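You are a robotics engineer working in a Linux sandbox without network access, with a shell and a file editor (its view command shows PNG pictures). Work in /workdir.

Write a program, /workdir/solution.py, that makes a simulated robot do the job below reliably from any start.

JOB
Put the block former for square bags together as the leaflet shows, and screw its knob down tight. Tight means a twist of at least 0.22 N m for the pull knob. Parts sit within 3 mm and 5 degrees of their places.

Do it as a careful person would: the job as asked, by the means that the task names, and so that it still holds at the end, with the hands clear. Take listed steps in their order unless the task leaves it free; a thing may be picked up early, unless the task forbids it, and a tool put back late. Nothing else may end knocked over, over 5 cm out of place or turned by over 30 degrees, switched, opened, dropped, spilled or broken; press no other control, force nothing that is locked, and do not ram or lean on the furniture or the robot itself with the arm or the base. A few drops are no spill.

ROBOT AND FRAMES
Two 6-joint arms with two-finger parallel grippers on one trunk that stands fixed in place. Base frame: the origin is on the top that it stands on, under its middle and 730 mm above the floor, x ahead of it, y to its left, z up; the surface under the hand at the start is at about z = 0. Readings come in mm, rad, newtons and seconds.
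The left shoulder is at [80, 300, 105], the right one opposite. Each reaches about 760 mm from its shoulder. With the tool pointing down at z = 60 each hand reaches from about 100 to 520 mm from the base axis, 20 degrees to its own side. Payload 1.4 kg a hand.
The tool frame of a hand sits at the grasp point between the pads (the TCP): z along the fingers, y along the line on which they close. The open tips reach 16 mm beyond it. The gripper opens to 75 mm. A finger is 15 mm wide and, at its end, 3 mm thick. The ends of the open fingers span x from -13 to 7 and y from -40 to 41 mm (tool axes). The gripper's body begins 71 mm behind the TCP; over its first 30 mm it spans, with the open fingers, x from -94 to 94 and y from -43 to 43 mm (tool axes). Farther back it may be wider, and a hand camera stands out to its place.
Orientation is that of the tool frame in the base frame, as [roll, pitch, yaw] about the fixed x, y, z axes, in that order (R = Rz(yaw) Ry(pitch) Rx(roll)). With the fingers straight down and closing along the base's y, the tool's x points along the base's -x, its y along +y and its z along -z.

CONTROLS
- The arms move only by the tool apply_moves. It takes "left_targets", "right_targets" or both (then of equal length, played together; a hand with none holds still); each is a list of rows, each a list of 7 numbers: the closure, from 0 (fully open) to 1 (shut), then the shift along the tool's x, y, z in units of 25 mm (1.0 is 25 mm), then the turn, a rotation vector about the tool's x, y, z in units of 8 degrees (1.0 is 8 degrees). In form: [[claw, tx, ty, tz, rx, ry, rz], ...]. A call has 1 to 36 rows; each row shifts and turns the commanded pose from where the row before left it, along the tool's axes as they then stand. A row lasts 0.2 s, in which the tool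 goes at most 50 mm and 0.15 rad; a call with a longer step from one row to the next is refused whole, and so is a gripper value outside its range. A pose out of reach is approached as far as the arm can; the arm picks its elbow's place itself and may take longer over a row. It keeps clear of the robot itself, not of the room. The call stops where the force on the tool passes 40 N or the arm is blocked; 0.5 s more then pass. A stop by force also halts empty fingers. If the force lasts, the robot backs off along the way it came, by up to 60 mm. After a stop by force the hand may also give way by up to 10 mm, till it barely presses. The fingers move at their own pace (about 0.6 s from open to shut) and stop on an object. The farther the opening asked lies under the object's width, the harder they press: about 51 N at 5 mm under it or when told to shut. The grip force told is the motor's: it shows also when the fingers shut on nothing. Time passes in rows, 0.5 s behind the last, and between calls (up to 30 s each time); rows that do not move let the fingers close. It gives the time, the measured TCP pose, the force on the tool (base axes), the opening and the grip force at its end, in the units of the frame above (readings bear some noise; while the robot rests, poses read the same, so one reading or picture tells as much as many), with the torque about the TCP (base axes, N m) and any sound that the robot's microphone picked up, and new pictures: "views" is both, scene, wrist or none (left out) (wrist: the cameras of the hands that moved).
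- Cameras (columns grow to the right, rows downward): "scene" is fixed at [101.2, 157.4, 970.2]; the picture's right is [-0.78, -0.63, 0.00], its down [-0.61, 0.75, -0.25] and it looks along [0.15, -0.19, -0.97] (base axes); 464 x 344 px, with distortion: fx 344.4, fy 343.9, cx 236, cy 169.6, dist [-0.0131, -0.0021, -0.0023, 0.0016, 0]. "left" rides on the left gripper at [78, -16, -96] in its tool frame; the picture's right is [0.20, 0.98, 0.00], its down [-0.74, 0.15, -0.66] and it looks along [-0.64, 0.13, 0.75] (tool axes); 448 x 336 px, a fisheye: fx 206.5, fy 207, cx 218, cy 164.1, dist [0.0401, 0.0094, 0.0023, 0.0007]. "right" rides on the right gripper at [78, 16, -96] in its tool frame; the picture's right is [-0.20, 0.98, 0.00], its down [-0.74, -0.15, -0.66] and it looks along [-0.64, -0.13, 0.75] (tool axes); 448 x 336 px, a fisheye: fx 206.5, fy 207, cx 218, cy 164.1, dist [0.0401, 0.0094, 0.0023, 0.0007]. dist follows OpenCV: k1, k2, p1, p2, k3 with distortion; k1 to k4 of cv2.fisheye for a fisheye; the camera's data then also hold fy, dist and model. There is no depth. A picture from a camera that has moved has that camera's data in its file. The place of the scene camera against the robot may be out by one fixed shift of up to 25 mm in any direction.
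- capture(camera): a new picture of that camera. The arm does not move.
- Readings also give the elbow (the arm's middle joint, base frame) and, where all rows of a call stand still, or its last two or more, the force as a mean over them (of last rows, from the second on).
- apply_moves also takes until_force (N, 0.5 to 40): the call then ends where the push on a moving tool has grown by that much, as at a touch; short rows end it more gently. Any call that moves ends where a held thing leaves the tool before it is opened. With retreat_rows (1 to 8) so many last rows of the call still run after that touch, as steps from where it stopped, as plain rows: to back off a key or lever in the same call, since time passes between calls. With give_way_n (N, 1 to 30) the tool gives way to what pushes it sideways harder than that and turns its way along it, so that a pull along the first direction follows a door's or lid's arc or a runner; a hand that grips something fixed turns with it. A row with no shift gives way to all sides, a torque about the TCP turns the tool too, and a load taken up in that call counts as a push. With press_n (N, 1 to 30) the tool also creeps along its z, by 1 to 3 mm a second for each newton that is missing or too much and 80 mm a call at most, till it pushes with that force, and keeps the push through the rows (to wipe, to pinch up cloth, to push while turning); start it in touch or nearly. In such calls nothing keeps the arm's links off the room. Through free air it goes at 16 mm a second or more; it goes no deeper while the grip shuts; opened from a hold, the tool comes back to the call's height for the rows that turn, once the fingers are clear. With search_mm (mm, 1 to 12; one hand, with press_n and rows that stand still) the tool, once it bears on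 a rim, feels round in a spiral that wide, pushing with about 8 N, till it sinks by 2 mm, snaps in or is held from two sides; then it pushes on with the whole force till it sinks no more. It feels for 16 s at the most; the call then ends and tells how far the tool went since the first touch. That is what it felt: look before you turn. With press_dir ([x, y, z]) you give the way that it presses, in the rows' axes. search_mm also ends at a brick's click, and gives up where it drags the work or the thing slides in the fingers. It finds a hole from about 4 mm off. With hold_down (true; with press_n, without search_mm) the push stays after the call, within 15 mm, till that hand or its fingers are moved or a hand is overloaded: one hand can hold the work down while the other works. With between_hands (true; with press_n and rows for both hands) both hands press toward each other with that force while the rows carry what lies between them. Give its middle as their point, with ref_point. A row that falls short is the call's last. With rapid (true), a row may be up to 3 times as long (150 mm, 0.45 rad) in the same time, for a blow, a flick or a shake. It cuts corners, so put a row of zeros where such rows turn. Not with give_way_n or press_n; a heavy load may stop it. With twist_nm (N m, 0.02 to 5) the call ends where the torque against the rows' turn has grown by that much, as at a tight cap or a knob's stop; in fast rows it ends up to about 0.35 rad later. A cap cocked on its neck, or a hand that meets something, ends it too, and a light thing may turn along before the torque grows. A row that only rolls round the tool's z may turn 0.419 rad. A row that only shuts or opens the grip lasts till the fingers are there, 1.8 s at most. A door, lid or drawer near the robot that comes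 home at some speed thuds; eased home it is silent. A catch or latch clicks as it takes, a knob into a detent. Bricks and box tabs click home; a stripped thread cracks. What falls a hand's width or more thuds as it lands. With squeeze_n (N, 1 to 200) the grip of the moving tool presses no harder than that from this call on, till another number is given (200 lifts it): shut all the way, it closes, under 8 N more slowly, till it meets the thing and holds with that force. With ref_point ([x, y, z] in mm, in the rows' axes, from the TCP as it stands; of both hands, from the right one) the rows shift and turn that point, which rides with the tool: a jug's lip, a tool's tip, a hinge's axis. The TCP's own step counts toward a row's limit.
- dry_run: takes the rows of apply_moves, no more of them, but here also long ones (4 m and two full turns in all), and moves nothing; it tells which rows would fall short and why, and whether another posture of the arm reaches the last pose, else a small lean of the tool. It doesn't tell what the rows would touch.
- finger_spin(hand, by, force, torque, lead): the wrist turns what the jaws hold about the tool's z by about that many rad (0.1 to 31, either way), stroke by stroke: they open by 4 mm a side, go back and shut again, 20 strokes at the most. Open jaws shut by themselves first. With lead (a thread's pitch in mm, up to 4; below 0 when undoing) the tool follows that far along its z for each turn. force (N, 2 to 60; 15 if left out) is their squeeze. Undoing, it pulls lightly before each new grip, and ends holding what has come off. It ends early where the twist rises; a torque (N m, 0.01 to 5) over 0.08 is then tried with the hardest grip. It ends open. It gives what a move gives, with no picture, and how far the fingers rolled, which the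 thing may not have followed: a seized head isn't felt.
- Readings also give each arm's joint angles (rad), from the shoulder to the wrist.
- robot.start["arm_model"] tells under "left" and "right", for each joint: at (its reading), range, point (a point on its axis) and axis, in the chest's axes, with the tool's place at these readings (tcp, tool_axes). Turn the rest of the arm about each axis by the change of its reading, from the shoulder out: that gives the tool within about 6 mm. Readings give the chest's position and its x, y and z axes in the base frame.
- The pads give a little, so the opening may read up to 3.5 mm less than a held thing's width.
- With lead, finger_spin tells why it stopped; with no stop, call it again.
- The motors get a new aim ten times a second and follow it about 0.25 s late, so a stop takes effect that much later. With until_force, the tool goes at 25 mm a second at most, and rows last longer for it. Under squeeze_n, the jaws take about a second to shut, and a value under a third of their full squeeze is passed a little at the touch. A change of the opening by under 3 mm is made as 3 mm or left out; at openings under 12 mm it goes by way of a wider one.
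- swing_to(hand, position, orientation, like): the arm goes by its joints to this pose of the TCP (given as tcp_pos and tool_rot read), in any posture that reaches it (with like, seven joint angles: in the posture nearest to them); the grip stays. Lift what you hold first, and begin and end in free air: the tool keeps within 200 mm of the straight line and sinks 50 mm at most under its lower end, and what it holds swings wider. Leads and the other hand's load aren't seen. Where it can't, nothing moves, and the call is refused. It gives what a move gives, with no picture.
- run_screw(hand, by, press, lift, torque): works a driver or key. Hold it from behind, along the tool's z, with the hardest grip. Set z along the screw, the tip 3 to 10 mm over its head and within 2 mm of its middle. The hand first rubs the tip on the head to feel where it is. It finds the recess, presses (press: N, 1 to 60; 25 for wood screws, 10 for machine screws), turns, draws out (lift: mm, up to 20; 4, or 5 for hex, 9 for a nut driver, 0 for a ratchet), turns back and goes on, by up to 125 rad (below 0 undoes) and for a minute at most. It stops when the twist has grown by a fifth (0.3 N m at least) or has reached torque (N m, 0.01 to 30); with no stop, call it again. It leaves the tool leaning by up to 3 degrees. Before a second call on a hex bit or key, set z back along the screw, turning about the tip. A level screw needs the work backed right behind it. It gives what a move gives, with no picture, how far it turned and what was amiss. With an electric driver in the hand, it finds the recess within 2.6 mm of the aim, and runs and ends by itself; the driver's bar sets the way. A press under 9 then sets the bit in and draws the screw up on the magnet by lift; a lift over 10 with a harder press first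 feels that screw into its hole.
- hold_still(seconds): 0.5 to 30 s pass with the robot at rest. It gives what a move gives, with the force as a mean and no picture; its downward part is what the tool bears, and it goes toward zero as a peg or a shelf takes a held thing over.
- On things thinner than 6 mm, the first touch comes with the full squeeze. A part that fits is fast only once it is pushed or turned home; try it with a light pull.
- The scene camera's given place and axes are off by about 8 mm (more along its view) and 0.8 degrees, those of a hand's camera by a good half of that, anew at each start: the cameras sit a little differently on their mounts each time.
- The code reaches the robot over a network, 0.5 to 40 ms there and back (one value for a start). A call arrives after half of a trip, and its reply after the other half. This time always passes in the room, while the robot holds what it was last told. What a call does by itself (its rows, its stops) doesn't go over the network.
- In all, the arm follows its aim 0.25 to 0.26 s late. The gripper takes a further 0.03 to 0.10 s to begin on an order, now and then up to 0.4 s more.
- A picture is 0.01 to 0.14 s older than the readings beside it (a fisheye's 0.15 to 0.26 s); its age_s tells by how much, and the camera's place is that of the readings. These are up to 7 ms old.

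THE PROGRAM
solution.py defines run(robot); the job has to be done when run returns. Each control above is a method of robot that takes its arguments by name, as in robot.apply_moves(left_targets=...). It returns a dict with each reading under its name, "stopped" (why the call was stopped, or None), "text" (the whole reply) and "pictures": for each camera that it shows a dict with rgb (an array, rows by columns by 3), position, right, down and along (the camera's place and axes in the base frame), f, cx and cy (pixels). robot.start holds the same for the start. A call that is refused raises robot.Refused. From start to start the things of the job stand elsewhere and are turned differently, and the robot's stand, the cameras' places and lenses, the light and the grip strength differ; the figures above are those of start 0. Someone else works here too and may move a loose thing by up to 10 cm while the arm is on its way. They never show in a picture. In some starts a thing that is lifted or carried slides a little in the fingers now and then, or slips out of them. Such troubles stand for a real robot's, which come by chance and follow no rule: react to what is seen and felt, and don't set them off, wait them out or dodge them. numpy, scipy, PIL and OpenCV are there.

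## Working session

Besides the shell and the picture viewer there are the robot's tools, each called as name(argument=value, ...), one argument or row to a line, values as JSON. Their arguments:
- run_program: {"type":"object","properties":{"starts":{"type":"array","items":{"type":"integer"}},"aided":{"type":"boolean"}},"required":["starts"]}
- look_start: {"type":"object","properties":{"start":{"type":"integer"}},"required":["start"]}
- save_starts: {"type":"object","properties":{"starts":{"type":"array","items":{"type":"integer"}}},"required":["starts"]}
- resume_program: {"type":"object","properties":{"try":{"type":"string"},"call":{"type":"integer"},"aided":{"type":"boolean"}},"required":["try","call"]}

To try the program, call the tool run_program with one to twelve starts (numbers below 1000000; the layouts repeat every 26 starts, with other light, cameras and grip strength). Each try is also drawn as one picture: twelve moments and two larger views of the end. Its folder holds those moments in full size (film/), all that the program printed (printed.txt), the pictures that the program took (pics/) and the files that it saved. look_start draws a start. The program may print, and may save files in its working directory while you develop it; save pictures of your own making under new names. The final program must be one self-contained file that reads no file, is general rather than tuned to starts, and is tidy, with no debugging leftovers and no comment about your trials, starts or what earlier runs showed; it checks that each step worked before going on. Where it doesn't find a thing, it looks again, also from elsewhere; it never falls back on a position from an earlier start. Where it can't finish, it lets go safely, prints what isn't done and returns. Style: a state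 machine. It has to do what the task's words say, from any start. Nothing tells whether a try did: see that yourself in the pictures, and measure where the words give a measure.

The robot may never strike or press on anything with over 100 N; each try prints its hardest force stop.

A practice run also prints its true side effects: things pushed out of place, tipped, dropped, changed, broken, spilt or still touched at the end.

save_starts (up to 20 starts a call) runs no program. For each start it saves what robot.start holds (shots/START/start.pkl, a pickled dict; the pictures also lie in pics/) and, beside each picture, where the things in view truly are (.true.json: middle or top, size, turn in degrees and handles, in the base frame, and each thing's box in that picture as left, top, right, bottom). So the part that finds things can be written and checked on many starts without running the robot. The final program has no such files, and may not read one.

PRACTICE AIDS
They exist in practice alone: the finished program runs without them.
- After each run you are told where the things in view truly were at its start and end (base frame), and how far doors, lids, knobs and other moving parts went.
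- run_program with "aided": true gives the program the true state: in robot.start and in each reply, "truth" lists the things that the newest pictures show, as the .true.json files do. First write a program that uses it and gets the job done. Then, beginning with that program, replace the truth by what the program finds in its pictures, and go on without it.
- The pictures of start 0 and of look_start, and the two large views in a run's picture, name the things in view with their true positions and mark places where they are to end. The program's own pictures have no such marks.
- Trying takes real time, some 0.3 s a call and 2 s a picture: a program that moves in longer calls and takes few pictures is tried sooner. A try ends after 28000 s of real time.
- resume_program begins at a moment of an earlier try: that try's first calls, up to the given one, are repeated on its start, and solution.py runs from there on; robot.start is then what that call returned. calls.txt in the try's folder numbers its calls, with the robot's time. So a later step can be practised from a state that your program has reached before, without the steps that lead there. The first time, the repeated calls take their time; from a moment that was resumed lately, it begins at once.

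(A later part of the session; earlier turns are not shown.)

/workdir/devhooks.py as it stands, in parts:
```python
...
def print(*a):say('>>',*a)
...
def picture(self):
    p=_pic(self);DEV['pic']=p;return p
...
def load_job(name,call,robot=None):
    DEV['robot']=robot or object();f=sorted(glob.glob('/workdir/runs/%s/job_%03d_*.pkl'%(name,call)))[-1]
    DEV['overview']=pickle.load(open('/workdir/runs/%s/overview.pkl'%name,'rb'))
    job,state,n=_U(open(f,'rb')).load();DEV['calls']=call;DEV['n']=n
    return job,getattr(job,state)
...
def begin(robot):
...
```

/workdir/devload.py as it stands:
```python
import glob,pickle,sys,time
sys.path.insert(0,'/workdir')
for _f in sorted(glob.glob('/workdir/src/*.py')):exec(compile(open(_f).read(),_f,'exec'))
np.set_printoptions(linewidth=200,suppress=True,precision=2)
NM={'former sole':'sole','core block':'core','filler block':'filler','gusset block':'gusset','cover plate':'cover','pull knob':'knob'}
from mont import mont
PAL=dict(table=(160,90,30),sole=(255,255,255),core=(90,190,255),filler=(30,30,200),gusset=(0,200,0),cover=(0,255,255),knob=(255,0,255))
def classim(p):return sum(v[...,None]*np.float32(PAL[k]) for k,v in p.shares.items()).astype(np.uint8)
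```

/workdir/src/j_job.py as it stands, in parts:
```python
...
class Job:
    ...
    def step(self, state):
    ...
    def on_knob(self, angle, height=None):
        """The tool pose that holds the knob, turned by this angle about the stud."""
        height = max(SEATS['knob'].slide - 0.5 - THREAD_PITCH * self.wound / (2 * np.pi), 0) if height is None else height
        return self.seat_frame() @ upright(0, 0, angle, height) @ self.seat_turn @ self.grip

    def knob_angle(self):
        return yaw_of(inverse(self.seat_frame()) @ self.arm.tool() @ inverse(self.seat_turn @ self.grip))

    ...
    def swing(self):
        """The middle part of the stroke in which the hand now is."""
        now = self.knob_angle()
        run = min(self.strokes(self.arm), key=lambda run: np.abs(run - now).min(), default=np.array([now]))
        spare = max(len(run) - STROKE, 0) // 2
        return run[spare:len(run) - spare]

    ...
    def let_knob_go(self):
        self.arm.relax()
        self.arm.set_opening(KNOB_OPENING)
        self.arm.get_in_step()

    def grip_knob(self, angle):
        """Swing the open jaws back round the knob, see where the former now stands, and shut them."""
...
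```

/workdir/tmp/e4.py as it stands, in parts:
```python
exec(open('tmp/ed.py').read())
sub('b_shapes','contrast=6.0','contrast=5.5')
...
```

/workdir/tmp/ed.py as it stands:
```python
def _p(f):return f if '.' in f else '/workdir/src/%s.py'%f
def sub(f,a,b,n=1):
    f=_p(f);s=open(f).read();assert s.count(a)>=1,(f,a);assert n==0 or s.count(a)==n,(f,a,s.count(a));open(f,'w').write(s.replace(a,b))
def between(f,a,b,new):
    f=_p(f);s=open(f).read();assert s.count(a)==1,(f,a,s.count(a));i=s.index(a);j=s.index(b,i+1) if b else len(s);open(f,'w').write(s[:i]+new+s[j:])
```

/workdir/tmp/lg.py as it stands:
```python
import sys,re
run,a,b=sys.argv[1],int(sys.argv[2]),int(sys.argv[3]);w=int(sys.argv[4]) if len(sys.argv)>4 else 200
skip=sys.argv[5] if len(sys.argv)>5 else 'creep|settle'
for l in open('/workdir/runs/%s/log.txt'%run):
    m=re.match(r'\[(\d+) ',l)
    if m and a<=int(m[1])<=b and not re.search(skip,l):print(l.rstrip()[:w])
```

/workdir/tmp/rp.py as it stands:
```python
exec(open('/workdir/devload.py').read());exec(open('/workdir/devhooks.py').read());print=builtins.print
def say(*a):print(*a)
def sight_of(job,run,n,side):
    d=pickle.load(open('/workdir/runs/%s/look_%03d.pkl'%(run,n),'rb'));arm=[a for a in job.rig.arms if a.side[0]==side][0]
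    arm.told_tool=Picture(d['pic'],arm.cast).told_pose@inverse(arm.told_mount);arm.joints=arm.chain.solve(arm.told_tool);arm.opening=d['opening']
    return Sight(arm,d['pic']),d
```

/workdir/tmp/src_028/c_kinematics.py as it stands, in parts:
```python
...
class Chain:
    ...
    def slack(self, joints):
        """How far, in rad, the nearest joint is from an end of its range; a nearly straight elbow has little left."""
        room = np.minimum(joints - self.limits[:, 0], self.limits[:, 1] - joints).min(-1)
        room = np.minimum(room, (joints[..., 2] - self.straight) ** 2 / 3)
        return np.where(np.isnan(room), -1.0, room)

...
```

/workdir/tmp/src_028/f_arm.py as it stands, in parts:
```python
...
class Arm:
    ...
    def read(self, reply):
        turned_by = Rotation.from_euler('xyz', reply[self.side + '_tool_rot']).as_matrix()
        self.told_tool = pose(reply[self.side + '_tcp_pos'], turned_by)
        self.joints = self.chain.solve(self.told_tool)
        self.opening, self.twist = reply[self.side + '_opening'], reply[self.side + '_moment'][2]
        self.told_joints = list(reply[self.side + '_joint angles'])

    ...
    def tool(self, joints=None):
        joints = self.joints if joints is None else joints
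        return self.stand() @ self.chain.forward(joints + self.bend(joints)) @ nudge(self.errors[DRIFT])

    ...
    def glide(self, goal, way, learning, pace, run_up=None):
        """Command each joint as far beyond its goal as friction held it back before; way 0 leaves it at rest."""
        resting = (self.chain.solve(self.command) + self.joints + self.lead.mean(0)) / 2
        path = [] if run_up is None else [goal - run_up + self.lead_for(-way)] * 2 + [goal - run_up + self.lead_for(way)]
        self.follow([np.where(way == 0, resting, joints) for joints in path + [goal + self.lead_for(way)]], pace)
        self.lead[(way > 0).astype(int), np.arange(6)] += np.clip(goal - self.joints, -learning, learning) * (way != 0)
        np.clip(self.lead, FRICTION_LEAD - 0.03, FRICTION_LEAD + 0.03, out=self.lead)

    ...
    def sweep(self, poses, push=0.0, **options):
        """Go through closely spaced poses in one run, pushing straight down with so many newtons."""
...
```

```bash
cd /workdir; cat tmp/jl.py; python3 tmp/jl.py 028_start63 429 461;  python3 tmp/jl.py 028_start63 571 577
```

```text
import pickle,sys,numpy as np
np.set_printoptions(precision=1,suppress=True,linewidth=200)
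J=pickle.load(open('/workdir/runs/%s/joints.pkl'%sys.argv[1],'rb'))
for j in J:
    if int(sys.argv[2])<=j['call']<=int(sys.argv[3]):print(j['call'],j['rows'],'moved',(j['after']-j['before'])*1e3,'cmd-after',(j['cmd']-j['after'])*1e3,'F',np.array(j['force']))
429 3 moved [  -2.8    6.5 -123.1   90.3   -0.2    0.7] cmd-after [  7.   31.  -48.9  25.8   8.   -3.2] F [-2.2 -7.4 -6.3]
430 6 moved [-143.4   65.7  -73.9    9.4  -58.8 -138.5] cmd-after [ -0.   27.4 -58.9   6.5  -8.5  -6.2] F [-4.4 -7.5 -6.9]
431 4 moved [ 6.1 27.2  2.7 -2.9  1.4 -1.1] cmd-after [  4.8  23.8 -41.8   9.1  -4.8  -1.3] F [-0.2 -0.1  0.6]
432 7 moved [ -1.1 -34.3 111.3 -80.4  -2.8   1.2] cmd-after [  4.4   0.7 -30.7  11.6  18.4  -1.1] F [1.7 3.4 2.5]
433 7 moved [ -1.9  20.3 -33.3  26.2  11.9   0.7] cmd-after [  7.9  -5.9 -17.3   5.4  12.9  -0.6] F [4.4 6.7 7. ]
434 7 moved [ 4.  -3.4  7.2 -6.2 -5.9  0.1] cmd-after [  7.   -9.1 -28.9  11.   13.3   0.3] F [4.7 7.  4.3]
435 7 moved [-0.2  2.  -5.8  8.3 -0.8 -0.7] cmd-after [  5.2 -14.2 -28.7   8.3   8.7   1.5] F [4.4 8.7 4.4]
436 7 moved [-0.2 -3.9 -0.5 -3.1  0.2  1.6] cmd-after [  4.3 -15.5 -28.2   8.7   5.4  -0.1] F [3.7 9.4 4. ]
437 8 moved [-1.8 -1.3  2.   2.2 -2.2 -2.9] cmd-after [  5.4 -15.4 -30.3   6.9   6.1   3.6] F [3.9 8.1 5.1]
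438 8 moved [-1.3  3.1 -6.2  0.1  2.5  1. ] cmd-after [  9.6 -18.4 -24.1   4.9  14.1   1.5] F [4.5 8.3 4.4]
439 9 moved [  4.9 -16.2  25.5 -16.7  -0.1   0.7] cmd-after [  7.2  -5.3 -49.6  19.6   8.5   0.7] F [4.4 8.8 4.5]
440 8 moved [ -5.8  12.3 -10.4  13.   -0.4  -0.5] cmd-after [ 10.6  -4.4 -39.2  17.8   6.1   1.5] F [4.  8.5 5.9]
441 1 moved [0. 0. 0. 0. 0. 0.] cmd-after [ 10.6  -4.4 -39.2  17.8   6.1   1.5] F [5.3 8.9 4.7]
442 8 moved [ 4.6 -0.5  1.  -3.4 -0.1 13. ] cmd-after [ 10.6 -12.  -25.6  10.8  17.2   9.3] F [4.9 8.1 6. ]
443 8 moved [  2.7  -4.9   7.7 -12.    5.7   3.5] cmd-after [  5.  -14.7 -33.3  17.6  14.5   1.9] F [2.3 6.3 3.6]
444 8 moved [-2.  -6.   3.8  9.5 -3.5 -1.7] cmd-after [  9.9 -11.4 -37.1  13.3  15.4   3.4] F [4.3 7.5 5. ]
445 7 moved [ 0.1  4.5 -1.9 -6.2 -1.7 -1.5] cmd-after [  7.1 -12.6 -35.2  16.8  11.2   3.9] F [3.6 5.7 3. ]
446 8 moved [ 0.7  3.3 -9.8 11.2  1.6  0.2] cmd-after [  5.1 -17.1 -25.5   8.3  16.4   2.6] F [2.3 3.9 1.2]
447 8 moved [ -3.6  -8.4  14.  -15.5  -2.6   1.3] cmd-after [ 12.1 -13.3 -39.5  16.1  12.8   0.7] F [3.1 4.9 1.6]
448 8 moved [ 6.6  4.3 -3.4 10.1  5.7  0.5] cmd-after [  7.6 -13.7 -36.1  13.7  14.3   0.6] F [4.1 6.3 2.7]
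449 8 moved [-6.9  1.4 -7.1  2.6 -3.6 -1.6] cmd-after [ 10.  -15.6 -29.    8.9  15.9   2.7] F [4.5 7.1 3.1]
450 8 moved [ 3.3  3.6 -0.7 -6.3  0.9 -0.3] cmd-after [  9.1 -21.  -28.4  10.3  16.5   2.4] F [ 1.4  1.1 -1.3]
451 1 moved [ 0.8 -0.6  0.5 -0.5  2.2  0.8] cmd-after [  8.4 -20.4 -28.8  10.8  14.3   1.5] F [ 1.7  1.9 -1.8]
452 9 moved [ -2.6 -12.3   5.5   2.6  -3.5  -0.2] cmd-after [  9.5 -13.  -35.3  11.2  12.7   1.7] F [3.1 6.9 3.3]
453 8 moved [ 0.7  9.6 -1.8  1.5  3.6  1.7] cmd-after [  6.2 -14.6 -33.5  10.7  15.1  -0. ] F [4.9 8.5 5.2]
454 7 moved [-0.6 -6.7  6.6 -8.8 -1.4 -1.5] cmd-after [  5.8  -9.5 -40.1  18.9  10.6   2.3] F [3.  7.2 4.6]
455 8 moved [ 0.2  2.6  0.6  8.6 -0.8 -1. ] cmd-after [  4.8  -7.  -40.7  15.7   7.8   2.9] F [2.8 5.9 2.4]
456 7 moved [ 0.1  4.4 -6.2  1.8  0.   0.1] cmd-after [  4.5  -8.9 -34.5  13.5   5.5   2.2] F [3.3 6.5 2.3]
457 7 moved [ 0.8  0.9  0.4 -6.8  0.8  1.3] cmd-after [  3.6 -11.6 -34.9  18.1   3.6   0.5] F [3.7 5.1 2.8]
458 7 moved [-0.5 -0.4 -5.  10.9 -0.7 -1.1] cmd-after [  4.4 -14.  -29.9   9.8   4.2   2.1] F [3.  8.2 4.5]
459 7 moved [ 0.3  1.1 -6.  -2.6  0.4  2. ] cmd-after [  4.1 -17.5 -23.8   6.1   3.3  -0.1] F [3.8 8.6 4.3]
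460 8 moved [ -1.6  -8.1  14.  -10.7  -1.5  -0.1] cmd-after [  5.7 -12.9 -37.9  13.3   4.9   0.8] F [4.1 7.5 4.9]
461 1 moved [0. 0. 0. 0. 0. 0.] cmd-after [  5.7 -12.9 -37.9  13.3   4.9   0.8] F [3.4 7.9 3.5]
571 3 moved [  1.5 -37.9 122.4 -78.   -1.    0.7] cmd-after [ -0.6  -8.4 -36.   11.    1.6  -5.3] F [2.  6.7 3.1]
572 8 moved [ -4.1 -13.9  57.6 -51.7  -1.    0.7] cmd-after [  9.1 -19.3 -21.2   7.2   4.6  -3.4] F [4.4 7.6 3.9]
573 9 moved [ -0.4 -10.8  -3.2   1.1   2.1  -0.9] cmd-after [  6.8 -19.4 -16.2   2.3  16.1  -1. ] F [2.5 3.6 3.2]
574 8 moved [  1.2  -5.3  24.2 -14.    0.4   2.5] cmd-after [  4.  -14.3 -35.4  11.4  10.5  -3.1] F [4.  6.5 3.3]
575 8 moved [ -1.1   5.2 -15.2  12.5  -1.5  -0.3] cmd-after [  4.9 -14.3 -27.    8.1   9.6  -1.3] F [4.9 7.8 3.3]
576 8 moved [ 0.3  3.6 -6.1  2.7 -0.2 -0.7] cmd-after [  4.  -17.8 -20.9   2.    7.9  -0.1] F [3.9 7.8 3.7]
577 9 moved [ -0.3  -6.7  10.6 -11.2   0.2   0.5] cmd-after [  4.1 -14.6 -29.4   7.1   6.7  -0.7] F [ 1.8  2.6 -0.4]
```

```bash
cd /workdir; export OMP_NUM_THREADS=1; cat > tmp/t.py <<'EOF'
exec(open('/workdir/tmp/rp.py').read())
np.set_printoptions(precision=0,suppress=True,linewidth=200)
job,_=load_job('028_start63',491);a=job.arm
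print(a.joints*1000,a.chain.straight,a.chain.slack(a.joints),a.tool()[:3,3],'\n',(a.lead-FRICTION_LEAD)*1e3)
sat=0
for run in sorted(glob.glob('runs/028*')):
    f=sorted(glob.glob(run+'/job_*'))[-1];job,_=load_job(run[5:],int(f.split('job_')[1][:3]))
    for a in job.rig.arms:
        for k,l in a.leads.items():
            d=(l-FRICTION_LEAD)*1e3
            if np.abs(d).max()>24:print(run[-2:],a.side,k,d[0],d[1])
EOF
python3 tmp/t.py; python3 tmp/ins2.py 028 | cut -c1-170
```

```text
[1171.  470.  957. 1379. 1403. -268.] 0.239715285558052 0.15652133719421069 [202. 106. 197.] 
 [[  4.   2. -26.  30.   4.   3.]
 [  6.  12. -30.  16.   5.   1.]]
54 left core [  0.  -6.  -3.  -5. -24.   0.] [-0. -3. -1. -5. -6. -6.]
61 left sole [  0. -25.  -3. -16.  -0.   0.] [ 0.  0. -8. -8.  0.  0.]
62 right filler [  8. -30.   8. -11.  -5.   8.] [10. -2. 16. -2. -8.  2.]
63 right gusset [  3.  -2. -22.  21.   7.   0.] [  4.  14. -30.  20.   4.  -1.]
68 left None [  2.  -1. -16.   9.   4.   3.] [ 8. 30. -5.  0.  6.  9.]
cor bend 0.98 66 177 r ok   [0.22 1.28 1.21] est [0.1 0.6] -0.1 true [-0.9  1. ] -1 0 0.8,-0.1,-0.2
cor bend 1.01 62 144 l ok   [0.17 1.35 1.17] est [0.2 0.3] 0.1 true [0.  0.9] 1 180 0.2,-0,-0.2
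cor bend 1.03 70 88 l MISS [0.18 1.13 1.44] est [0.5 0.2] -0.0 true [3.2 0.1] -1 0 0.4,-0.9,4.9
cor bend 1.10 60 89 l ok   [0.15 1.22 1.41] est [0.  0.2] 0.1 true [ 2. -0.] 0 0 0.6,0.5,1.2
cor bend 1.15 68 90 l MISS [0.09 1.11 1.49] est [-0.2 -0. ] 0.3 true [ 0.9 -0.3] 0 0 -0.1,-0,0.2
cor bend 1.26 57 124 l ok   [-0.07  1.21  1.36] est [ 0.2 -0.6] -0.5 true [1. 0.] 0 1 1.4,0.2,2.7
cor bend 1.28 61 92 l ok   [0.01 1.08 1.27] est [ 0.1 -0. ] -0.2 true [ 2. -0.] 0 0 -0.2,-0.7,-2.4
cor bend 1.35 59 91 l MISS [-0.13  1.24  1.54] est [-0.6 -0.4] -0.1 true [ 0.8 -0.5] 0 0 0.2,-0.6,-0.1
cor bend 1.36 65 108 l ok   [-0.17  1.3   1.28] est [-0.3 -0.5] -0.3 true [ 1. -1.] 0 0 -0.3,0.3,0.4
cor bend 1.38 63 96 l ok   [-0.13  1.23  1.29] est [0.7 0.1] 0.1 true [1.9 0. ] 1 0 -0.4,0.1,-0.4
cor bend 1.39 54 133 l ok   [-0.17  1.26  1.24] est [-0.5  0.2] 0.0 true [ 0.9 -0. ] 0 180 0.1,-0,0.8
cor bend 1.40 56 139 r ok   [-0.18  1.17  1.37] est [-0.1 -0.6] -0.3 true [ 0.9 -1. ] -1 0 0.6,0.1,0.2
cov bend 0.90 59 361 r ok   [0.46 1.3  1.24] est [0.2 0.5] 0.1 true [-0.3  1.7] 0 0 0.5,0.1,1.8
cov bend 0.90 54 442 r ok   [0.43 1.22 1.47] est [0.  0.4] 0.1 true [-0.2  0.4] 0 0 0.8,0.6,1.9
cov bend 0.91 66 468 l ok   [0.45 1.29 1.38] est [-0.   0.4] -0.1 true [-0.   1.4] 0 0 0.2,0.9,-2.2
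cov bend 0.97 62 465 r ok   [0.43 1.26 1.33] est [ 0.1 -0. ] -0.1 true [-0.1 -1. ] 0 0 -0.1,0.1,-0.3
cov bend 0.98 65 353 r ok   [0.42 1.31 1.4 ] est [0.1 0.5] -0.1 true [-1.1  0.9] -1 0 1,0.1,-1.1
cov bend 1.10 63 629 r ok   [0.32 1.28 1.47] est [0.2 0.4] -0.1 true [-0.3  0.7] 0 0 0.5,-0.1,1.6
cov bend 1.37 68 392 r ok   [0.08 1.23 1.34] est [0.2 0.2] 0.1 true [0.4 1. ] 0 0 0.2,0.3,-1.4
cov bend 1.42 61 350 r ok   [0.05 1.19 1.41] est [-0.2 -0.6] 0.4 true [-1.4  0.5] 1 0 0.4,-0.2,0.1
cov bend 1.43 57 407 l ok   [0.02 1.11 1.43] est [ 0.1 -0.7] 0.1 true [ 0.2 -1. ] 0 1 1.1,0.9,-0.6
cov bend 1.46 60 361 r ok   [0.02 1.28 1.43] est [-0.2 -0.2] 0.3 true [-1.1 -0.5] 1 0 0.2,-0.4,-0.7
cov bend 1.47 70 444 r ok   [-0.01  1.24  1.37] est [ 0.6 -0. ] 0.5 true [1.1 0.5] 0 0 0.1,0.2,-0.9
cov bend 1.49 56 387 r ok   [-0.04  1.14  1.5 ] est [ 0.2 -0.2] 0.2 true [0. 0.] 0 0 0.1,-0,-1.1
fil bend 0.56 62 286 r MISS [0.56 1.45 1.29] est [-37.4   0.3] -0.1 true [-38.1  -0.2] 0 0 0.3,0.6,2
fil bend 0.84 54 210 r ok   [0.38 1.11 1.39] est [-36.8  -0.3] 0.1 true [-36.2  -0.1] 0 0 -0,0.4,0.7
fil bend 0.96 70 193 l MISS [0.29 1.08 1.48] est [36.9  0.6] 0.2 true [37.9  1.1] 0 0 2,-1.2,3.4
fil bend 1.04 60 139 l ok   [0.25 1.16 1.43] est [36.6 -0.4] -0.2 true [35.1  0.3] 1 0 0,-0.2,0.4
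fil bend 1.04 63 207 r MISS [0.22 1.16 1.32] est [-37.4   0.2] 0.1 true [-37.1  -0.9] 0 0 -0.5,0.1,0.9
fil bend 1.05 62 192 l MISS [0.22 1.22 1.16] est [37.1  0.1] -0.2 true [37. -1.] -1 0 1,-0.9,3.2
fil bend 1.07 66 222 l ok   [0.21 1.23 1.19] est [-36.6   0.6] -0.1 true [-36.    0.9] 0 0 -0.2,-0.4,2
fil bend 1.09 68 221 l ok   [0.19 1.04 1.5 ] est [37.3 -0.6] -0.3 true [38.5  0. ] 0 0 -0.2,-0.1,-1
fil bend 1.20 54 305 r ok   [0.1  1.05 1.37] est [36.4  0.1] 0.1 true [35.7  0.6] 0 180 0,0.1,0.3
fil bend 1.22 66 291 r ok   [0.09 1.19 1.19] est [36.6  0.5] 0.1 true [36.9  1.1] 1 0 0.9,-0.1,0.4
fil bend 1.25 65 208 l ok   [-0.02  1.3   1.36] est [37.1  0.4] 0.0 true [37.2 -0.1] 0 0 0.3,0.4,-1.1
fil bend 1.26 60 184 l ok   [0.04 1.23 1.43] est [-36.7  -0.2] 0.3 true [-36.6  -0.5] 1 0 -0.4,-0.1,-0.6
fil bend 1.27 57 235 l ok   [0.01 1.09 1.38] est [36.9 -0.5] 0.1 true [36.  -0.1] 0 0 -0.1,-0.4,1.1
fil bend 1.28 61 216 r ok   [0.02 1.17 1.31] est [-37.2  -0.4] -0.2 true [-37.1   0.1] -1 0 -0.2,0.9,-1.2
fil bend 1.29 70 152 l ok   [0.   1.05 1.45] est [-36.6  -0.3] -0.1 true [-36.   -0.4] 1 0 0.4,-0.2,-0.4
fil bend 1.31 56 191 r ok   [-0.01  1.17  1.45] est [36.5  0. ] 0.1 true [37.1 -0.8] 0 0 0,0.1,-1.2
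fil bend 1.39 68 174 l ok   [-0.08  1.03  1.48] est [-37.3   0. ] 0.5 true [-37.2  -0.3] 0 0 0.8,-0.8,0.7
fil bend 1.39 63 351 l ok   [-0.06  1.13  1.32] est [37.   0.2] -0.0 true [36.1 -0.8] -1 180 1.3,0.5,0.3
fil bend 1.42 59 152 l ok   [-0.1   1.06  1.5 ] est [37.2  0.4] 0.1 true [36.4  0.9] 0 0 -0,0.3,-0.8
fil bend 1.46 57 172 l MISS [-0.23  1.17  1.3 ] est [-36.5  -0.6] 0.1 true [-35.9  -0.6] 0 0 -1.5,0.5,3
fil bend 1.48 61 146 r ok   [-0.19  1.22  1.25] est [36.9  0.2] 0.0 true [35.8  1.1] 0 0 0.2,-0,0.6
fil bend 1.55 59 220 l ok   [-0.29  1.21  1.52] est [-36.4  -0.5] 0.1 true [-35.8  -0.9] 1 0 -0.5,0.1,-0.7
fil bend 1.55 65 153 l ok   [-0.31  1.26  1.21] est [-36.9   0.4] -0.1 true [-35.9   0.7] 1 0 0.5,0.4,-0.1
fil bend 1.79 56 252 r ok   [-0.52  0.93  1.13] est [-36.8  -0.5] -0.1 true [-36.7  -1.4] 0 0 -0.2,1.2,-0.7
gus bend 0.72 63 491 r MISS [0.47 1.38 1.4 ] est [19.6  1.7] 0.2 true [18.3  2.3] 0 1 -0.9,-2,2.2
gus bend 0.80 68 319 l ok   [0.4  1.21 1.51] est [22.4  0.5] 0.3 true [22.5  0.5] 0 0 -0,0.6,-0.8
gus bend 0.80 70 398 l ok   [0.41 1.13 1.49] est [21.8 -0.2] -0.1 true [21.6 -0.7] 0 0 -0.8,0.7,-0.6
gus bend 0.93 61 303 r ok   [0.22 1.4  1.38] est [22.6 -0.7] -0.3 true [22.2 -2.7] -1 0 -0.2,-0.3,0.7
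gus bend 0.94 56 341 l ok   [0.33 1.19 1.4 ] est [23.1 -0.6] -0.1 true [23.1 -1.2] 0 0 -0.4,-1.7,1.5
gus bend 0.97 62 415 l ok   [0.29 1.21 1.19] est [22.8  0.3] -0.1 true [22.5 -0.6] 0 0 0.5,-0.5,0.4
gus bend 1.00 57 330 r MISS [0.25 1.18 1.38] est [22.4 -0.4] 0.1 true [22.1 -0.1] 0 0 0.3,-0.5,2.1
gus bend 1.11 59 310 r ok   [0.24 1.28 0.8 ] est [22.6 -0.3] 0.3 true [22.6  1.1] 0 0 0.3,0.5,2.6
gus bend 1.18 66 339 l ok   [0.13 1.2  1.18] est [22.3 -0.6] -0.1 true [22.1 -1.4] 1 1 -0.1,0.2,0.8
gus bend 1.20 66 409 r ok   [0.09 1.29 1.23] est [22.4 -0.4] 0.2 true [22.8  0.1] 0 0 0.3,0.5,0.9
gus bend 1.24 62 348 l ok   [0.03 1.34 1.1 ] est [22.2 -0.4] -0.0 true [22.  -1.1] 0 0 0,0.2,0
gus bend 1.27 54 346 r ok   [0.02 1.06 1.37] est [23.  -0.6] 0.3 true [22.6  0.5] 0 0 -0.5,-0,-1.1
gus bend 1.31 63 392 l ok   [0.02 1.12 1.33] est [22.9 -0.3] -0.5 true [22.4 -1.6] -1 0 -0.5,-0.3,-1.2
gus bend 1.31 56 297 r ok   [-0.    1.05  1.43] est [22.3 -0.3] 0.1 true [22.5 -1.4] 0 0 0.4,-1,-1.6
gus bend 1.35 60 230 r ok   [-0.03  1.11  1.3 ] est [23.   0.2] -0.1 true [23.4 -0.2] 0 0 -0.4,-0.1,0.8
gus bend 1.37 65 250 l MISS [-0.05  1.12  1.3 ] est [22.4  0.3] -0.1 true [22.4  0.7] 0 0 1.6,-1.7,2.6
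gus bend 1.40 70 337 l MISS [-0.11  1.03  1.45] est [23.2  0.1] 0.0 true [22.4  0.2] 0 1 1.9,0.3,2.5
gus bend 1.49 57 284 r ok   [-0.18  1.15  1.32] est [23.1 -0.1] 0.2 true [22.9  0.3] 1 0 0.5,0,0.4
gus bend 1.50 68 268 l ok   [-0.19  1.02  1.46] est [23.2 -0.1] -0.2 true [22.3  0.2] -1 1 0.1,-0.7,-0.5
gus bend 1.55 61 258 r ok   [-0.28  1.23  1.22] est [22.5  0.2] 0.1 true [22.5  0.7] 0 1 0.3,0,-0.5
gus bend 1.59 65 307 l ok   [-0.42  1.31  1.06] est [22.4  0.2] -0.0 true [22.7  0.4] -1 0 -0.8,0.5,-0.2
gus bend 1.60 59 262 l ok   [-0.37  1.24  1.52] est [22.7 -0.1] 0.2 true [21.6 -0.3] -1 0 0.1,-0.1,0.1
gus bend 1.60 54 393 l ok   [-0.36  1.29  1.17] est [22.4  0.1] 0.1 true [21.8  0.2] 2 0 0,0,-0.1
gus bend 1.62 60 300 r MISS [-0.38  1.29  1.17] est [22.4  0.1] 0.3 true [22.8 -0.3] -1 0 0.1,1,3.2
kno bend 0.88 66 515 l MISS [0.46 1.38 1.22] est [ 0.3 -0.2] -30.8 true [-0.  -0.9] -41 3 0.4,1,-1.2
kno bend 1.04 70 506 l ok   [0.32 1.3  1.17] est [-0.5  0.3] -60.6 true [-0.8  0.2] -13 2 0.1,0.5,-1.8
kno bend 1.18 62 504 l ok   [0.23 1.2  1.62] est [ 0.6 -0.1] 59.4 true [-0.  -0.9] -13 3 -0.3,0.4,-1.9
kno bend 1.31 60 399 l ok   [0.16 1.07 1.49] est [ 0.  -0.4] -0.7 true [-1.  -1.1] 18 2 -0.7,-0.2,0.7
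kno bend 1.34 61 385 r ok   [0.11 1.35 1.79] est [0.5 0.2] -89.9 true [-0.2  0.2] 16 2 -0.1,-0.9,1.9
kno bend 1.40 57 445 l ok   [0.03 1.2  1.34] est [-0.4 -0.4] -30.9 true [-0.9 -0.1] 20 3 1,-0.1,2.3
kno bend 1.42 68 463 r ok   [0.03 1.14 1.5 ] est [-0.3 -0.6] -29.9 true [ 0.7 -1.1] 76 3 -0.7,0.1,1.3
kno bend 1.45 63 697 l MISS [-0.    1.29  1.33] est [0.5 0. ] -30.8 true [-1. -0.] -7 3 0.4,0.2,0.3
kno bend 1.46 59 402 l ok   [-0.01  1.31  1.34] est [0.6 0.5] -60.9 true [0.5 1. ] -9 2 1.7,0.5,-1.1
kno bend 1.47 56 431 r ok   [-0.04  1.2   1.8 ] est [0.4 0.6] -59.4 true [0.1 1. ] -73 3 -0.5,0.2,-1.2
kno bend 1.51 54 486 l ok   [-0.06  1.2   1.69] est [0.6 0.1] 59.7 true [0.1 0.1] 75 3 -0.2,-0.4,0.1
kno bend 1.53 65 390 l ok   [-0.08  1.28  1.34] est [-0.3 -0.3] -30.6 true [ 0.1 -0. ] -13 2 -0.1,-0.7,-0.7
```

```bash
cd /workdir; python3 - <<'EOF'
exec(open('tmp/ed.py').read())
sub('f_arm','FRICTION_LEAD - 0.03, FRICTION_LEAD + 0.03','FRICTION_LEAD - 0.05, FRICTION_LEAD + 0.05')
EOF
python3 tmp/lg.py 028_start70 615 660 200 | cut -c1-230; ls runs/028_start70/job_6[23]*; python3 - <<'EOF'
import pickle
J=pickle.load(open('/workdir/runs/028_start70/joints.pkl','rb'))
for j in J:
    if j['call']>626:print(j['call'],j['rows'],j['force'],j['moment'])
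EOF
```

```text
[620 t1133]   wound 1699 twist 0.00
[620 t1133] STATE wind
[622 t1140] look 116 l kno= s0.86 c0.61 u1, cov= s0.93 c0.99 u0, cor= s0.97 c0.89 u0, fil= s0.86 c0.82 u2, fil= s0.91 c0.83 u0, gus= s0.93 c0.85 u3, sol= s0.94 c-0.02 u1, gus= s0.95 c0.94 u0
[628 t1153]   wound 1843 twist 0.00
[628 t1153] STATE wind
[630 t1160] look 117 l kno= s0.85 c0.63 u1, cov= s0.93 c0.98 u0, cor= s0.96 c0.88 u0, fil= s0.85 c0.82 u3, fil= s0.92 c0.84 u0, gus= s0.92 c0.85 u3, sol= FAIL s0.00 c-0.31 u0, gus= s0.94 c0.94 u1
[635 t1168]   wound 1858 twist 0.00
[635 t1168] STATE tighten
[637 t1172] look 118 l kno= s0.88 c0.64 u2, cov= s0.92 c0.98 u2, gus= s0.83 c0.94 u1, fil= s0.92 c0.79 u0, cor= s0.91 c0.86 u0, sol= FAIL s0.00 c-0.84 u0, fil= s0.79 c0.75 u2, gus= s0.91 c0.89 u5
[649 t1190] look 119 l kno= s0.92 c0.70 u0, cov= s0.85 c0.98 u1, gus= s0.71 c0.87 u0, fil= s0.86 c0.46 u0, cor= s0.85 c0.77 u0, sol= FAIL s0.00 c-0.18 u0, fil= s0.74 c0.40 u0, gus= s0.80 c0.47 u0
[649 t1190]   MISFIT ccor[0.0, 1.2, 0.9] sfil[0.8, 1.4, 0.8] ffil[0.9, 2.4, 1.2] sgus[1.3, 0.1, 0.8] fgus[1.1, 2.2, 0.7] ccov[0.3, 0.1, 1.5] kkno[0.1, -0.0, 3.8] | TRUE gus(-55,1,56|0) fil(-34,1,56|0)
[649 t1190]   wound 1858 twist 0.47
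[649 t1190] STATE finish
[650 t1197] >> The former is put together, and its knob is tight with 0.47 N m.
[650 t1197] real 1635 s cpu 114
runs/028_start70/job_620_103_wind.pkl
runs/028_start70/job_628_104_wind.pkl
runs/028_start70/job_635_105_tighten.pkl
627 3 [3.4, -6.6, 6.5] [-0.06, -0.19, 0.04]
628 2 [0.6, -3.7, 1.5] [0.03, -0.02, 0.02]
629 27 [-2.8, 7.0, -2.8] [-0.01, 0.03, -0.08]
630 1 [-1.7, 6.3, -2.3] [-0.04, 0.04, -0.02]
631 8 [3.6, -7.8, 4.4] [0.05, 0.1, -0.01]
632 2 [2.2, -4.7, -0.3] [0.31, 0.07, -0.05]
633 4 [1.4, -4.8, 12.6] [-0.12, -0.01, 0.27]
634 3 [0.3, -2.9, 1.0] [0.11, 0.05, -0.03]
635 2 [0.9, -0.6, -0.2] [0.01, -0.05, 0.0]
636 14 [1.7, -3.9, 0.6] [0.06, 0.01, 0.05]
637 1 [1.7, -4.1, 0.7] [0.0, 0.0, 0.04]
638 8 [3.7, -7.2, 3.1] [0.06, 0.06, -0.08]
639 2 [2.7, -1.3, 0.0] [-0.08, 0.12, -0.04]
640 5 [0.1, -2.0, 9.3] [0.04, 0.06, 0.33]
641 4 [0.8, -2.8, 12.4] [0.13, -0.01, 0.36]
642 4 [-0.9, -1.1, 13.9] [0.16, -0.01, 0.38]
643 4 [-0.6, -2.5, 17.9] [0.21, -0.05, 0.47]
644 4 [-0.2, -2.0, 18.0] [0.21, -0.01, 0.52]
645 4 [-2.7, -0.3, 19.7] [0.21, -0.1, 0.59]
646 4 [2.3, -3.8, 3.0] [0.13, -0.07, 0.04]
647 2 [1.8, -3.5, 3.2] [0.04, -0.03, 0.01]
648 8 [-0.8, 5.2, -4.5] [-0.08, -0.03, -0.04]
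649 1 [-1.7, 4.9, -5.8] [-0.05, -0.03, -0.03]
650 26 [2.4, 0.0, 5.0] [-0.05, 0.07, 0.05]
```

```bash
cd /workdir; echo "028_start70 635" > tmp/resume.txt; cat > tmp/exp.py <<'EOF'
def run(robot):
    job,state=begin(robot);arm=job.arm
    bo=job.back_off;job.back_off=lambda a:None
    job.step(state)
    def tr():
        arm.picture();T={NM.get(t['name']):t for t in DEV['truth']}
        return 'knob %s cover %s moment %s force %s'%(T['knob']['yaw'],T['cover']['yaw'],DEV['last']['left_moment'],DEV['last']['left_force'])
    angles=job.swing();angle=angles[len(angles)//2]
    job.grip_knob(angle);builtins.print('gripped',tr())
    arm.sweep([job.on_knob(angle)]*3,22.0);builtins.print('pushed',tr())
    try:arm.sweep([job.on_knob(angle-s*DEG) for s in np.arange(0,16,0.5)],22.0,twist_nm=0.25)
    except Stopped as e:builtins.print(e)
    builtins.print('forward',tr(),job.knob_angle()/DEG,angle/DEG)
    job.let_knob_go();job.grip_knob(angle);builtins.print('gripped',tr())
    for k in range(16):
        arm.sweep([job.on_knob(angle+s*DEG) for s in (0,0.7,1.4,2)],22.0);angle+=2*DEG
        builtins.print('back',k,tr())
EOF
```

```text
(no output)
```

resume_program(
  try="028_start70",
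  call=635,
  aided=true,
)

```text
start 70: the program crashed; ended at 1168 s after 0 calls; force stops 0; side effects: none; picture: runs/029_start70/film.png
truly, at the start (base frame, mm): former sole middle [185.0, 40.0, 63.0], turned -103.0 degrees; core block middle [283.0, 173.0, 50.0], turned 82.0 degrees; filler block middle [436.0, 235.0, 50.0], turned -133.0 degrees; gusset block middle [299.0, 351.0, 50.0], turned 158.0 degrees; filler block middle [303.0, 82.0, 50.0], turned -48.0 degrees; gusset block middle [437.0, 89.0, 50.0], turned -19.0 degrees; cover plate middle [406.0, -38.0, 6.0], turned 102.0 degrees; pull knob middle [170.0, 268.0, 18.0], turned 98.0 degrees; leaflet middle [636.0, 202.0, 133.0], turned -97.0 degrees
truly, at the end (base frame, mm): former sole middle [212.0, -64.0, 63.0], turned -83.0 degrees; core block middle [213.0, -65.0, 56.0], turned 97.0 degrees; filler block middle [209.0, -30.0, 56.0], turned 97.0 degrees; gusset block middle [206.0, -9.0, 56.0], turned 97.0 degrees; filler block middle [218.0, -100.0, 56.0], turned -82.0 degrees; gusset block middle [221.0, -123.0, 56.0], turned -82.0 degrees; cover plate middle [213.0, -65.0, 112.0], turned 97.0 degrees
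Traceback (most recent call last):
  File "<string>", line 4, in run
  File "<string>", line 110, in step
AttributeError: Can't get local object 'run.<locals>.<lambda>'
```

```bash
cd /workdir; sed -i 's/bo=job.back_off;job.back_off=lambda a:None/Job.back_off=lambda s,a:None/; s/    job.step(state)/    state()/' tmp/exp.py
```

```text
(no output)
```

resume_program(
  try="028_start70",
  call=635,
  aided=true,
)

```text
start 70: the program ran to its end; ended at 1246 s after 61 calls; force stops 0; side effects: bf knob is still touched; picture: runs/030_start70/film.png
truly, at the start (base frame, mm): former sole middle [185.0, 40.0, 63.0], turned -103.0 degrees; core block middle [283.0, 173.0, 50.0], turned 82.0 degrees; filler block middle [436.0, 235.0, 50.0], turned -133.0 degrees; gusset block middle [299.0, 351.0, 50.0], turned 158.0 degrees; filler block middle [303.0, 82.0, 50.0], turned -48.0 degrees; gusset block middle [437.0, 89.0, 50.0], turned -19.0 degrees; cover plate middle [406.0, -38.0, 6.0], turned 102.0 degrees; pull knob middle [170.0, 268.0, 18.0], turned 98.0 degrees; leaflet middle [636.0, 202.0, 133.0], turned -97.0 degrees
truly, at the end (base frame, mm): former sole middle [212.0, -64.0, 63.0], turned -82.0 degrees; core block middle [213.0, -64.0, 56.0], turned 98.0 degrees; filler block middle [209.0, -30.0, 56.0], turned 98.0 degrees; gusset block middle [206.0, -9.0, 56.0], turned 98.0 degrees; filler block middle [218.0, -100.0, 56.0], turned -82.0 degrees; gusset block middle [221.0, -122.0, 56.0], turned -82.0 degrees; cover plate middle [213.0, -64.0, 112.0], turned 98.0 degrees; pull knob middle [212.0, -64.0, 136.0], turned 54.0 degrees
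gripped knob 22.0 cover 97.0 moment [0.06, 0.11, -0.02] force [2.0, -3.5, 0.3]
pushed knob 22.0 cover 97.0 moment [0.22, 0.11, 0.01] force [-0.4, -1.3, 20.3]
the left arm stopped: stopped in row 5 (left hand): the torque grew by the amount asked; the commanded pose is now the measured one
forward knob 22.0 cover 97.0 moment [0.02, 0.0, 0.06] force [1.2, 0.3, 1.0] 71.95693863297346 72.0
gripped knob 22.0 cover 97.0 moment [-0.13, 0.04, -0.05] force [-0.2, 2.3, -0.7]
back 0 knob 22.0 cover 97.0 moment [0.05, 0.09, -0.34] force [-1.3, 4.7, 17.1]
back 1 knob 23.0 cover 97.0 moment [0.07, -0.01, -0.47] force [-0.6, 2.8, 17.6]
back 2 knob 25.0 cover 97.0 moment [0.09, 0.0, -0.45] force [-1.4, 3.8, 18.2]
back 3 knob 28.0 cover 97.0 moment [0.14, -0.03, -0.38] force [0.0, 3.6, 16.6]
back 4 knob 30.0 cover 97.0 moment [0.13, -0.08, -0.38] force [-1.1, 3.0, 18.5]
back 5 knob 32.0 cover 97.0 moment [0.06, -0.07, -0.32] force [-1.6, 4.5, 16.6]
back 6 knob 34.0 cover 97.0 moment [0.11, -0.02, -0.32] force [-1.1, 4.8, 17.0]
back 7 knob 36.0 cover 97.0 moment [0.1, -0.01, -0.32] force [-0.4, 5.0, 16.3]
back 8 knob 38.0 cover 97.0 moment [0.11, -0.01, -0.25] force [-1.2, 5.2, 16.4]
back 9 knob 40.0 cover 98.0 moment [0.11, -0.03, -0.23] force [-1.2, 3.8, 17.5]
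back 10 knob 43.0 cover 98.0 moment [0.05, 0.0, -0.21] force [-0.6, 4.7, 17.4]
back 11 knob 45.0 cover 98.0 moment [0.05, 0.1, -0.16] force [0.1, 0.5, 18.2]
back 12 knob 47.0 cover 98.0 moment [0.09, 0.01, -0.13] force [-1.6, 3.2, 18.4]
back 13 knob 49.0 cover 98.0 moment [0.05, 0.01, -0.14] force [0.0, 1.3, 19.4]
back 14 knob 51.0 cover 98.0 moment [0.19, -0.02, -0.13] force [-0.6, 3.6, 18.8]
back 15 knob 54.0 cover 98.0 moment [0.21, -0.07, -0.14] force [-1.9, 3.2, 17.7]
```

```bash
cd /workdir; : > tmp/exp.py; cat > tmp/idle.py <<'EOF'
import sys,re,glob,pickle,numpy as np
for run in sorted(sum([glob.glob('/workdir/runs/%s*'%a) for a in sys.argv[1:]],[])):
    try:J=pickle.load(open(run+'/joints.pkl','rb'))
    except Exception:continue
    L=open(run+'/log.txt').read()
    w=[int(x) for x in re.findall(r'\[(\d+) t\d+\] STATE wind',L)];t=[int(x) for x in re.findall(r'\[(\d+) t\d+\] STATE tighten',L)]
    if not w or not t:continue
    free=[j['moment'][2] for j in J if w[0]<j['call']<w[-1] and j['rows']>12 and j['force'][2]>1 and j['moment'][2]>0.0]
    print(run[-11:],J[-1]['side'][0],'free',np.percentile(free,[20,50,90,100]).round(2) if free else None,'tighten',[j['moment'][2] for j in J if j['call']>t[0]+3 and j['force'][2]>6][:14])
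EOF
python3 tmp/idle.py 025 028
```

```text
025_start42 l free None tighten [0.37, 0.44, 0.47, 0.54, 0.61]
025_start43 l free [0.05 0.05 0.05 0.05] tighten [0.4, 0.46, 0.5, 0.55]
025_start45 l free None tighten [0.36, 0.41, 0.4, 0.49, 0.53, 0.66]
025_start46 r free None tighten [0.38, 0.42, 0.49, 0.56]
025_start47 l free [0.09 0.1  0.11 0.11] tighten [0.37, 0.38, 0.45, 0.53, 0.58]
025_start48 r free [0.11 0.13 0.16 0.18] tighten [0.44, 0.5, 0.57]
025_start49 r free None tighten [0.45, 0.43, 0.52, 0.62]
025_start50 r free [0.07 0.09 0.1  0.1 ] tighten [0.31, 0.45, 0.47, 0.52, 0.56]
025_start51 l free None tighten [0.39, 0.41, 0.51, 0.55]
025_start52 l free [0.05 0.05 0.05 0.05] tighten [0.33, 0.34, 0.37, 0.43, 0.47, 0.56]
025_start53 l free None tighten [0.35, 0.35, 0.43, 0.46, 0.48, 0.57]
028_start54 l free [0.09 0.1  0.12 0.13] tighten [0.53, 0.58]
028_start56 r free [0.12 0.12 0.16 0.16] tighten [0.5, 0.46, 0.63]
028_start57 l free [0.11 0.12 0.13 0.14] tighten [0.45, 0.6]
028_start59 l free [0.09 0.11 0.14 0.2 ] tighten [0.41, 0.37, 0.53, 0.55]
028_start60 l free [0.1  0.11 0.12 0.13] tighten [0.52, 0.64]
028_start61 r free [0.05 0.07 0.13 0.14] tighten [0.37, 0.45, 0.47, 0.52, 0.58]
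028_start62 l free [0.06 0.06 0.09 0.11] tighten [0.22, 0.28, 0.28, 0.41, 0.39, 0.48, 0.52, 0.5, 0.65]
028_start63 l free [0.07 0.09 0.11 0.12] tighten [0.42, 0.51, 0.57]
028_start65 l free [0.11 0.11 0.17 0.24] tighten [0.4, 0.42, 0.46, 0.46, 0.59]
028_start66 l free [0.1  0.11 0.2  0.26] tighten []
028_start68 r free [0.08 0.1  0.12 0.13] tighten [0.5, 0.58]
028_start70 l free [0.11 0.13 0.21 0.25] tighten [0.33, 0.36, 0.38, 0.47, 0.52, 0.59]
```

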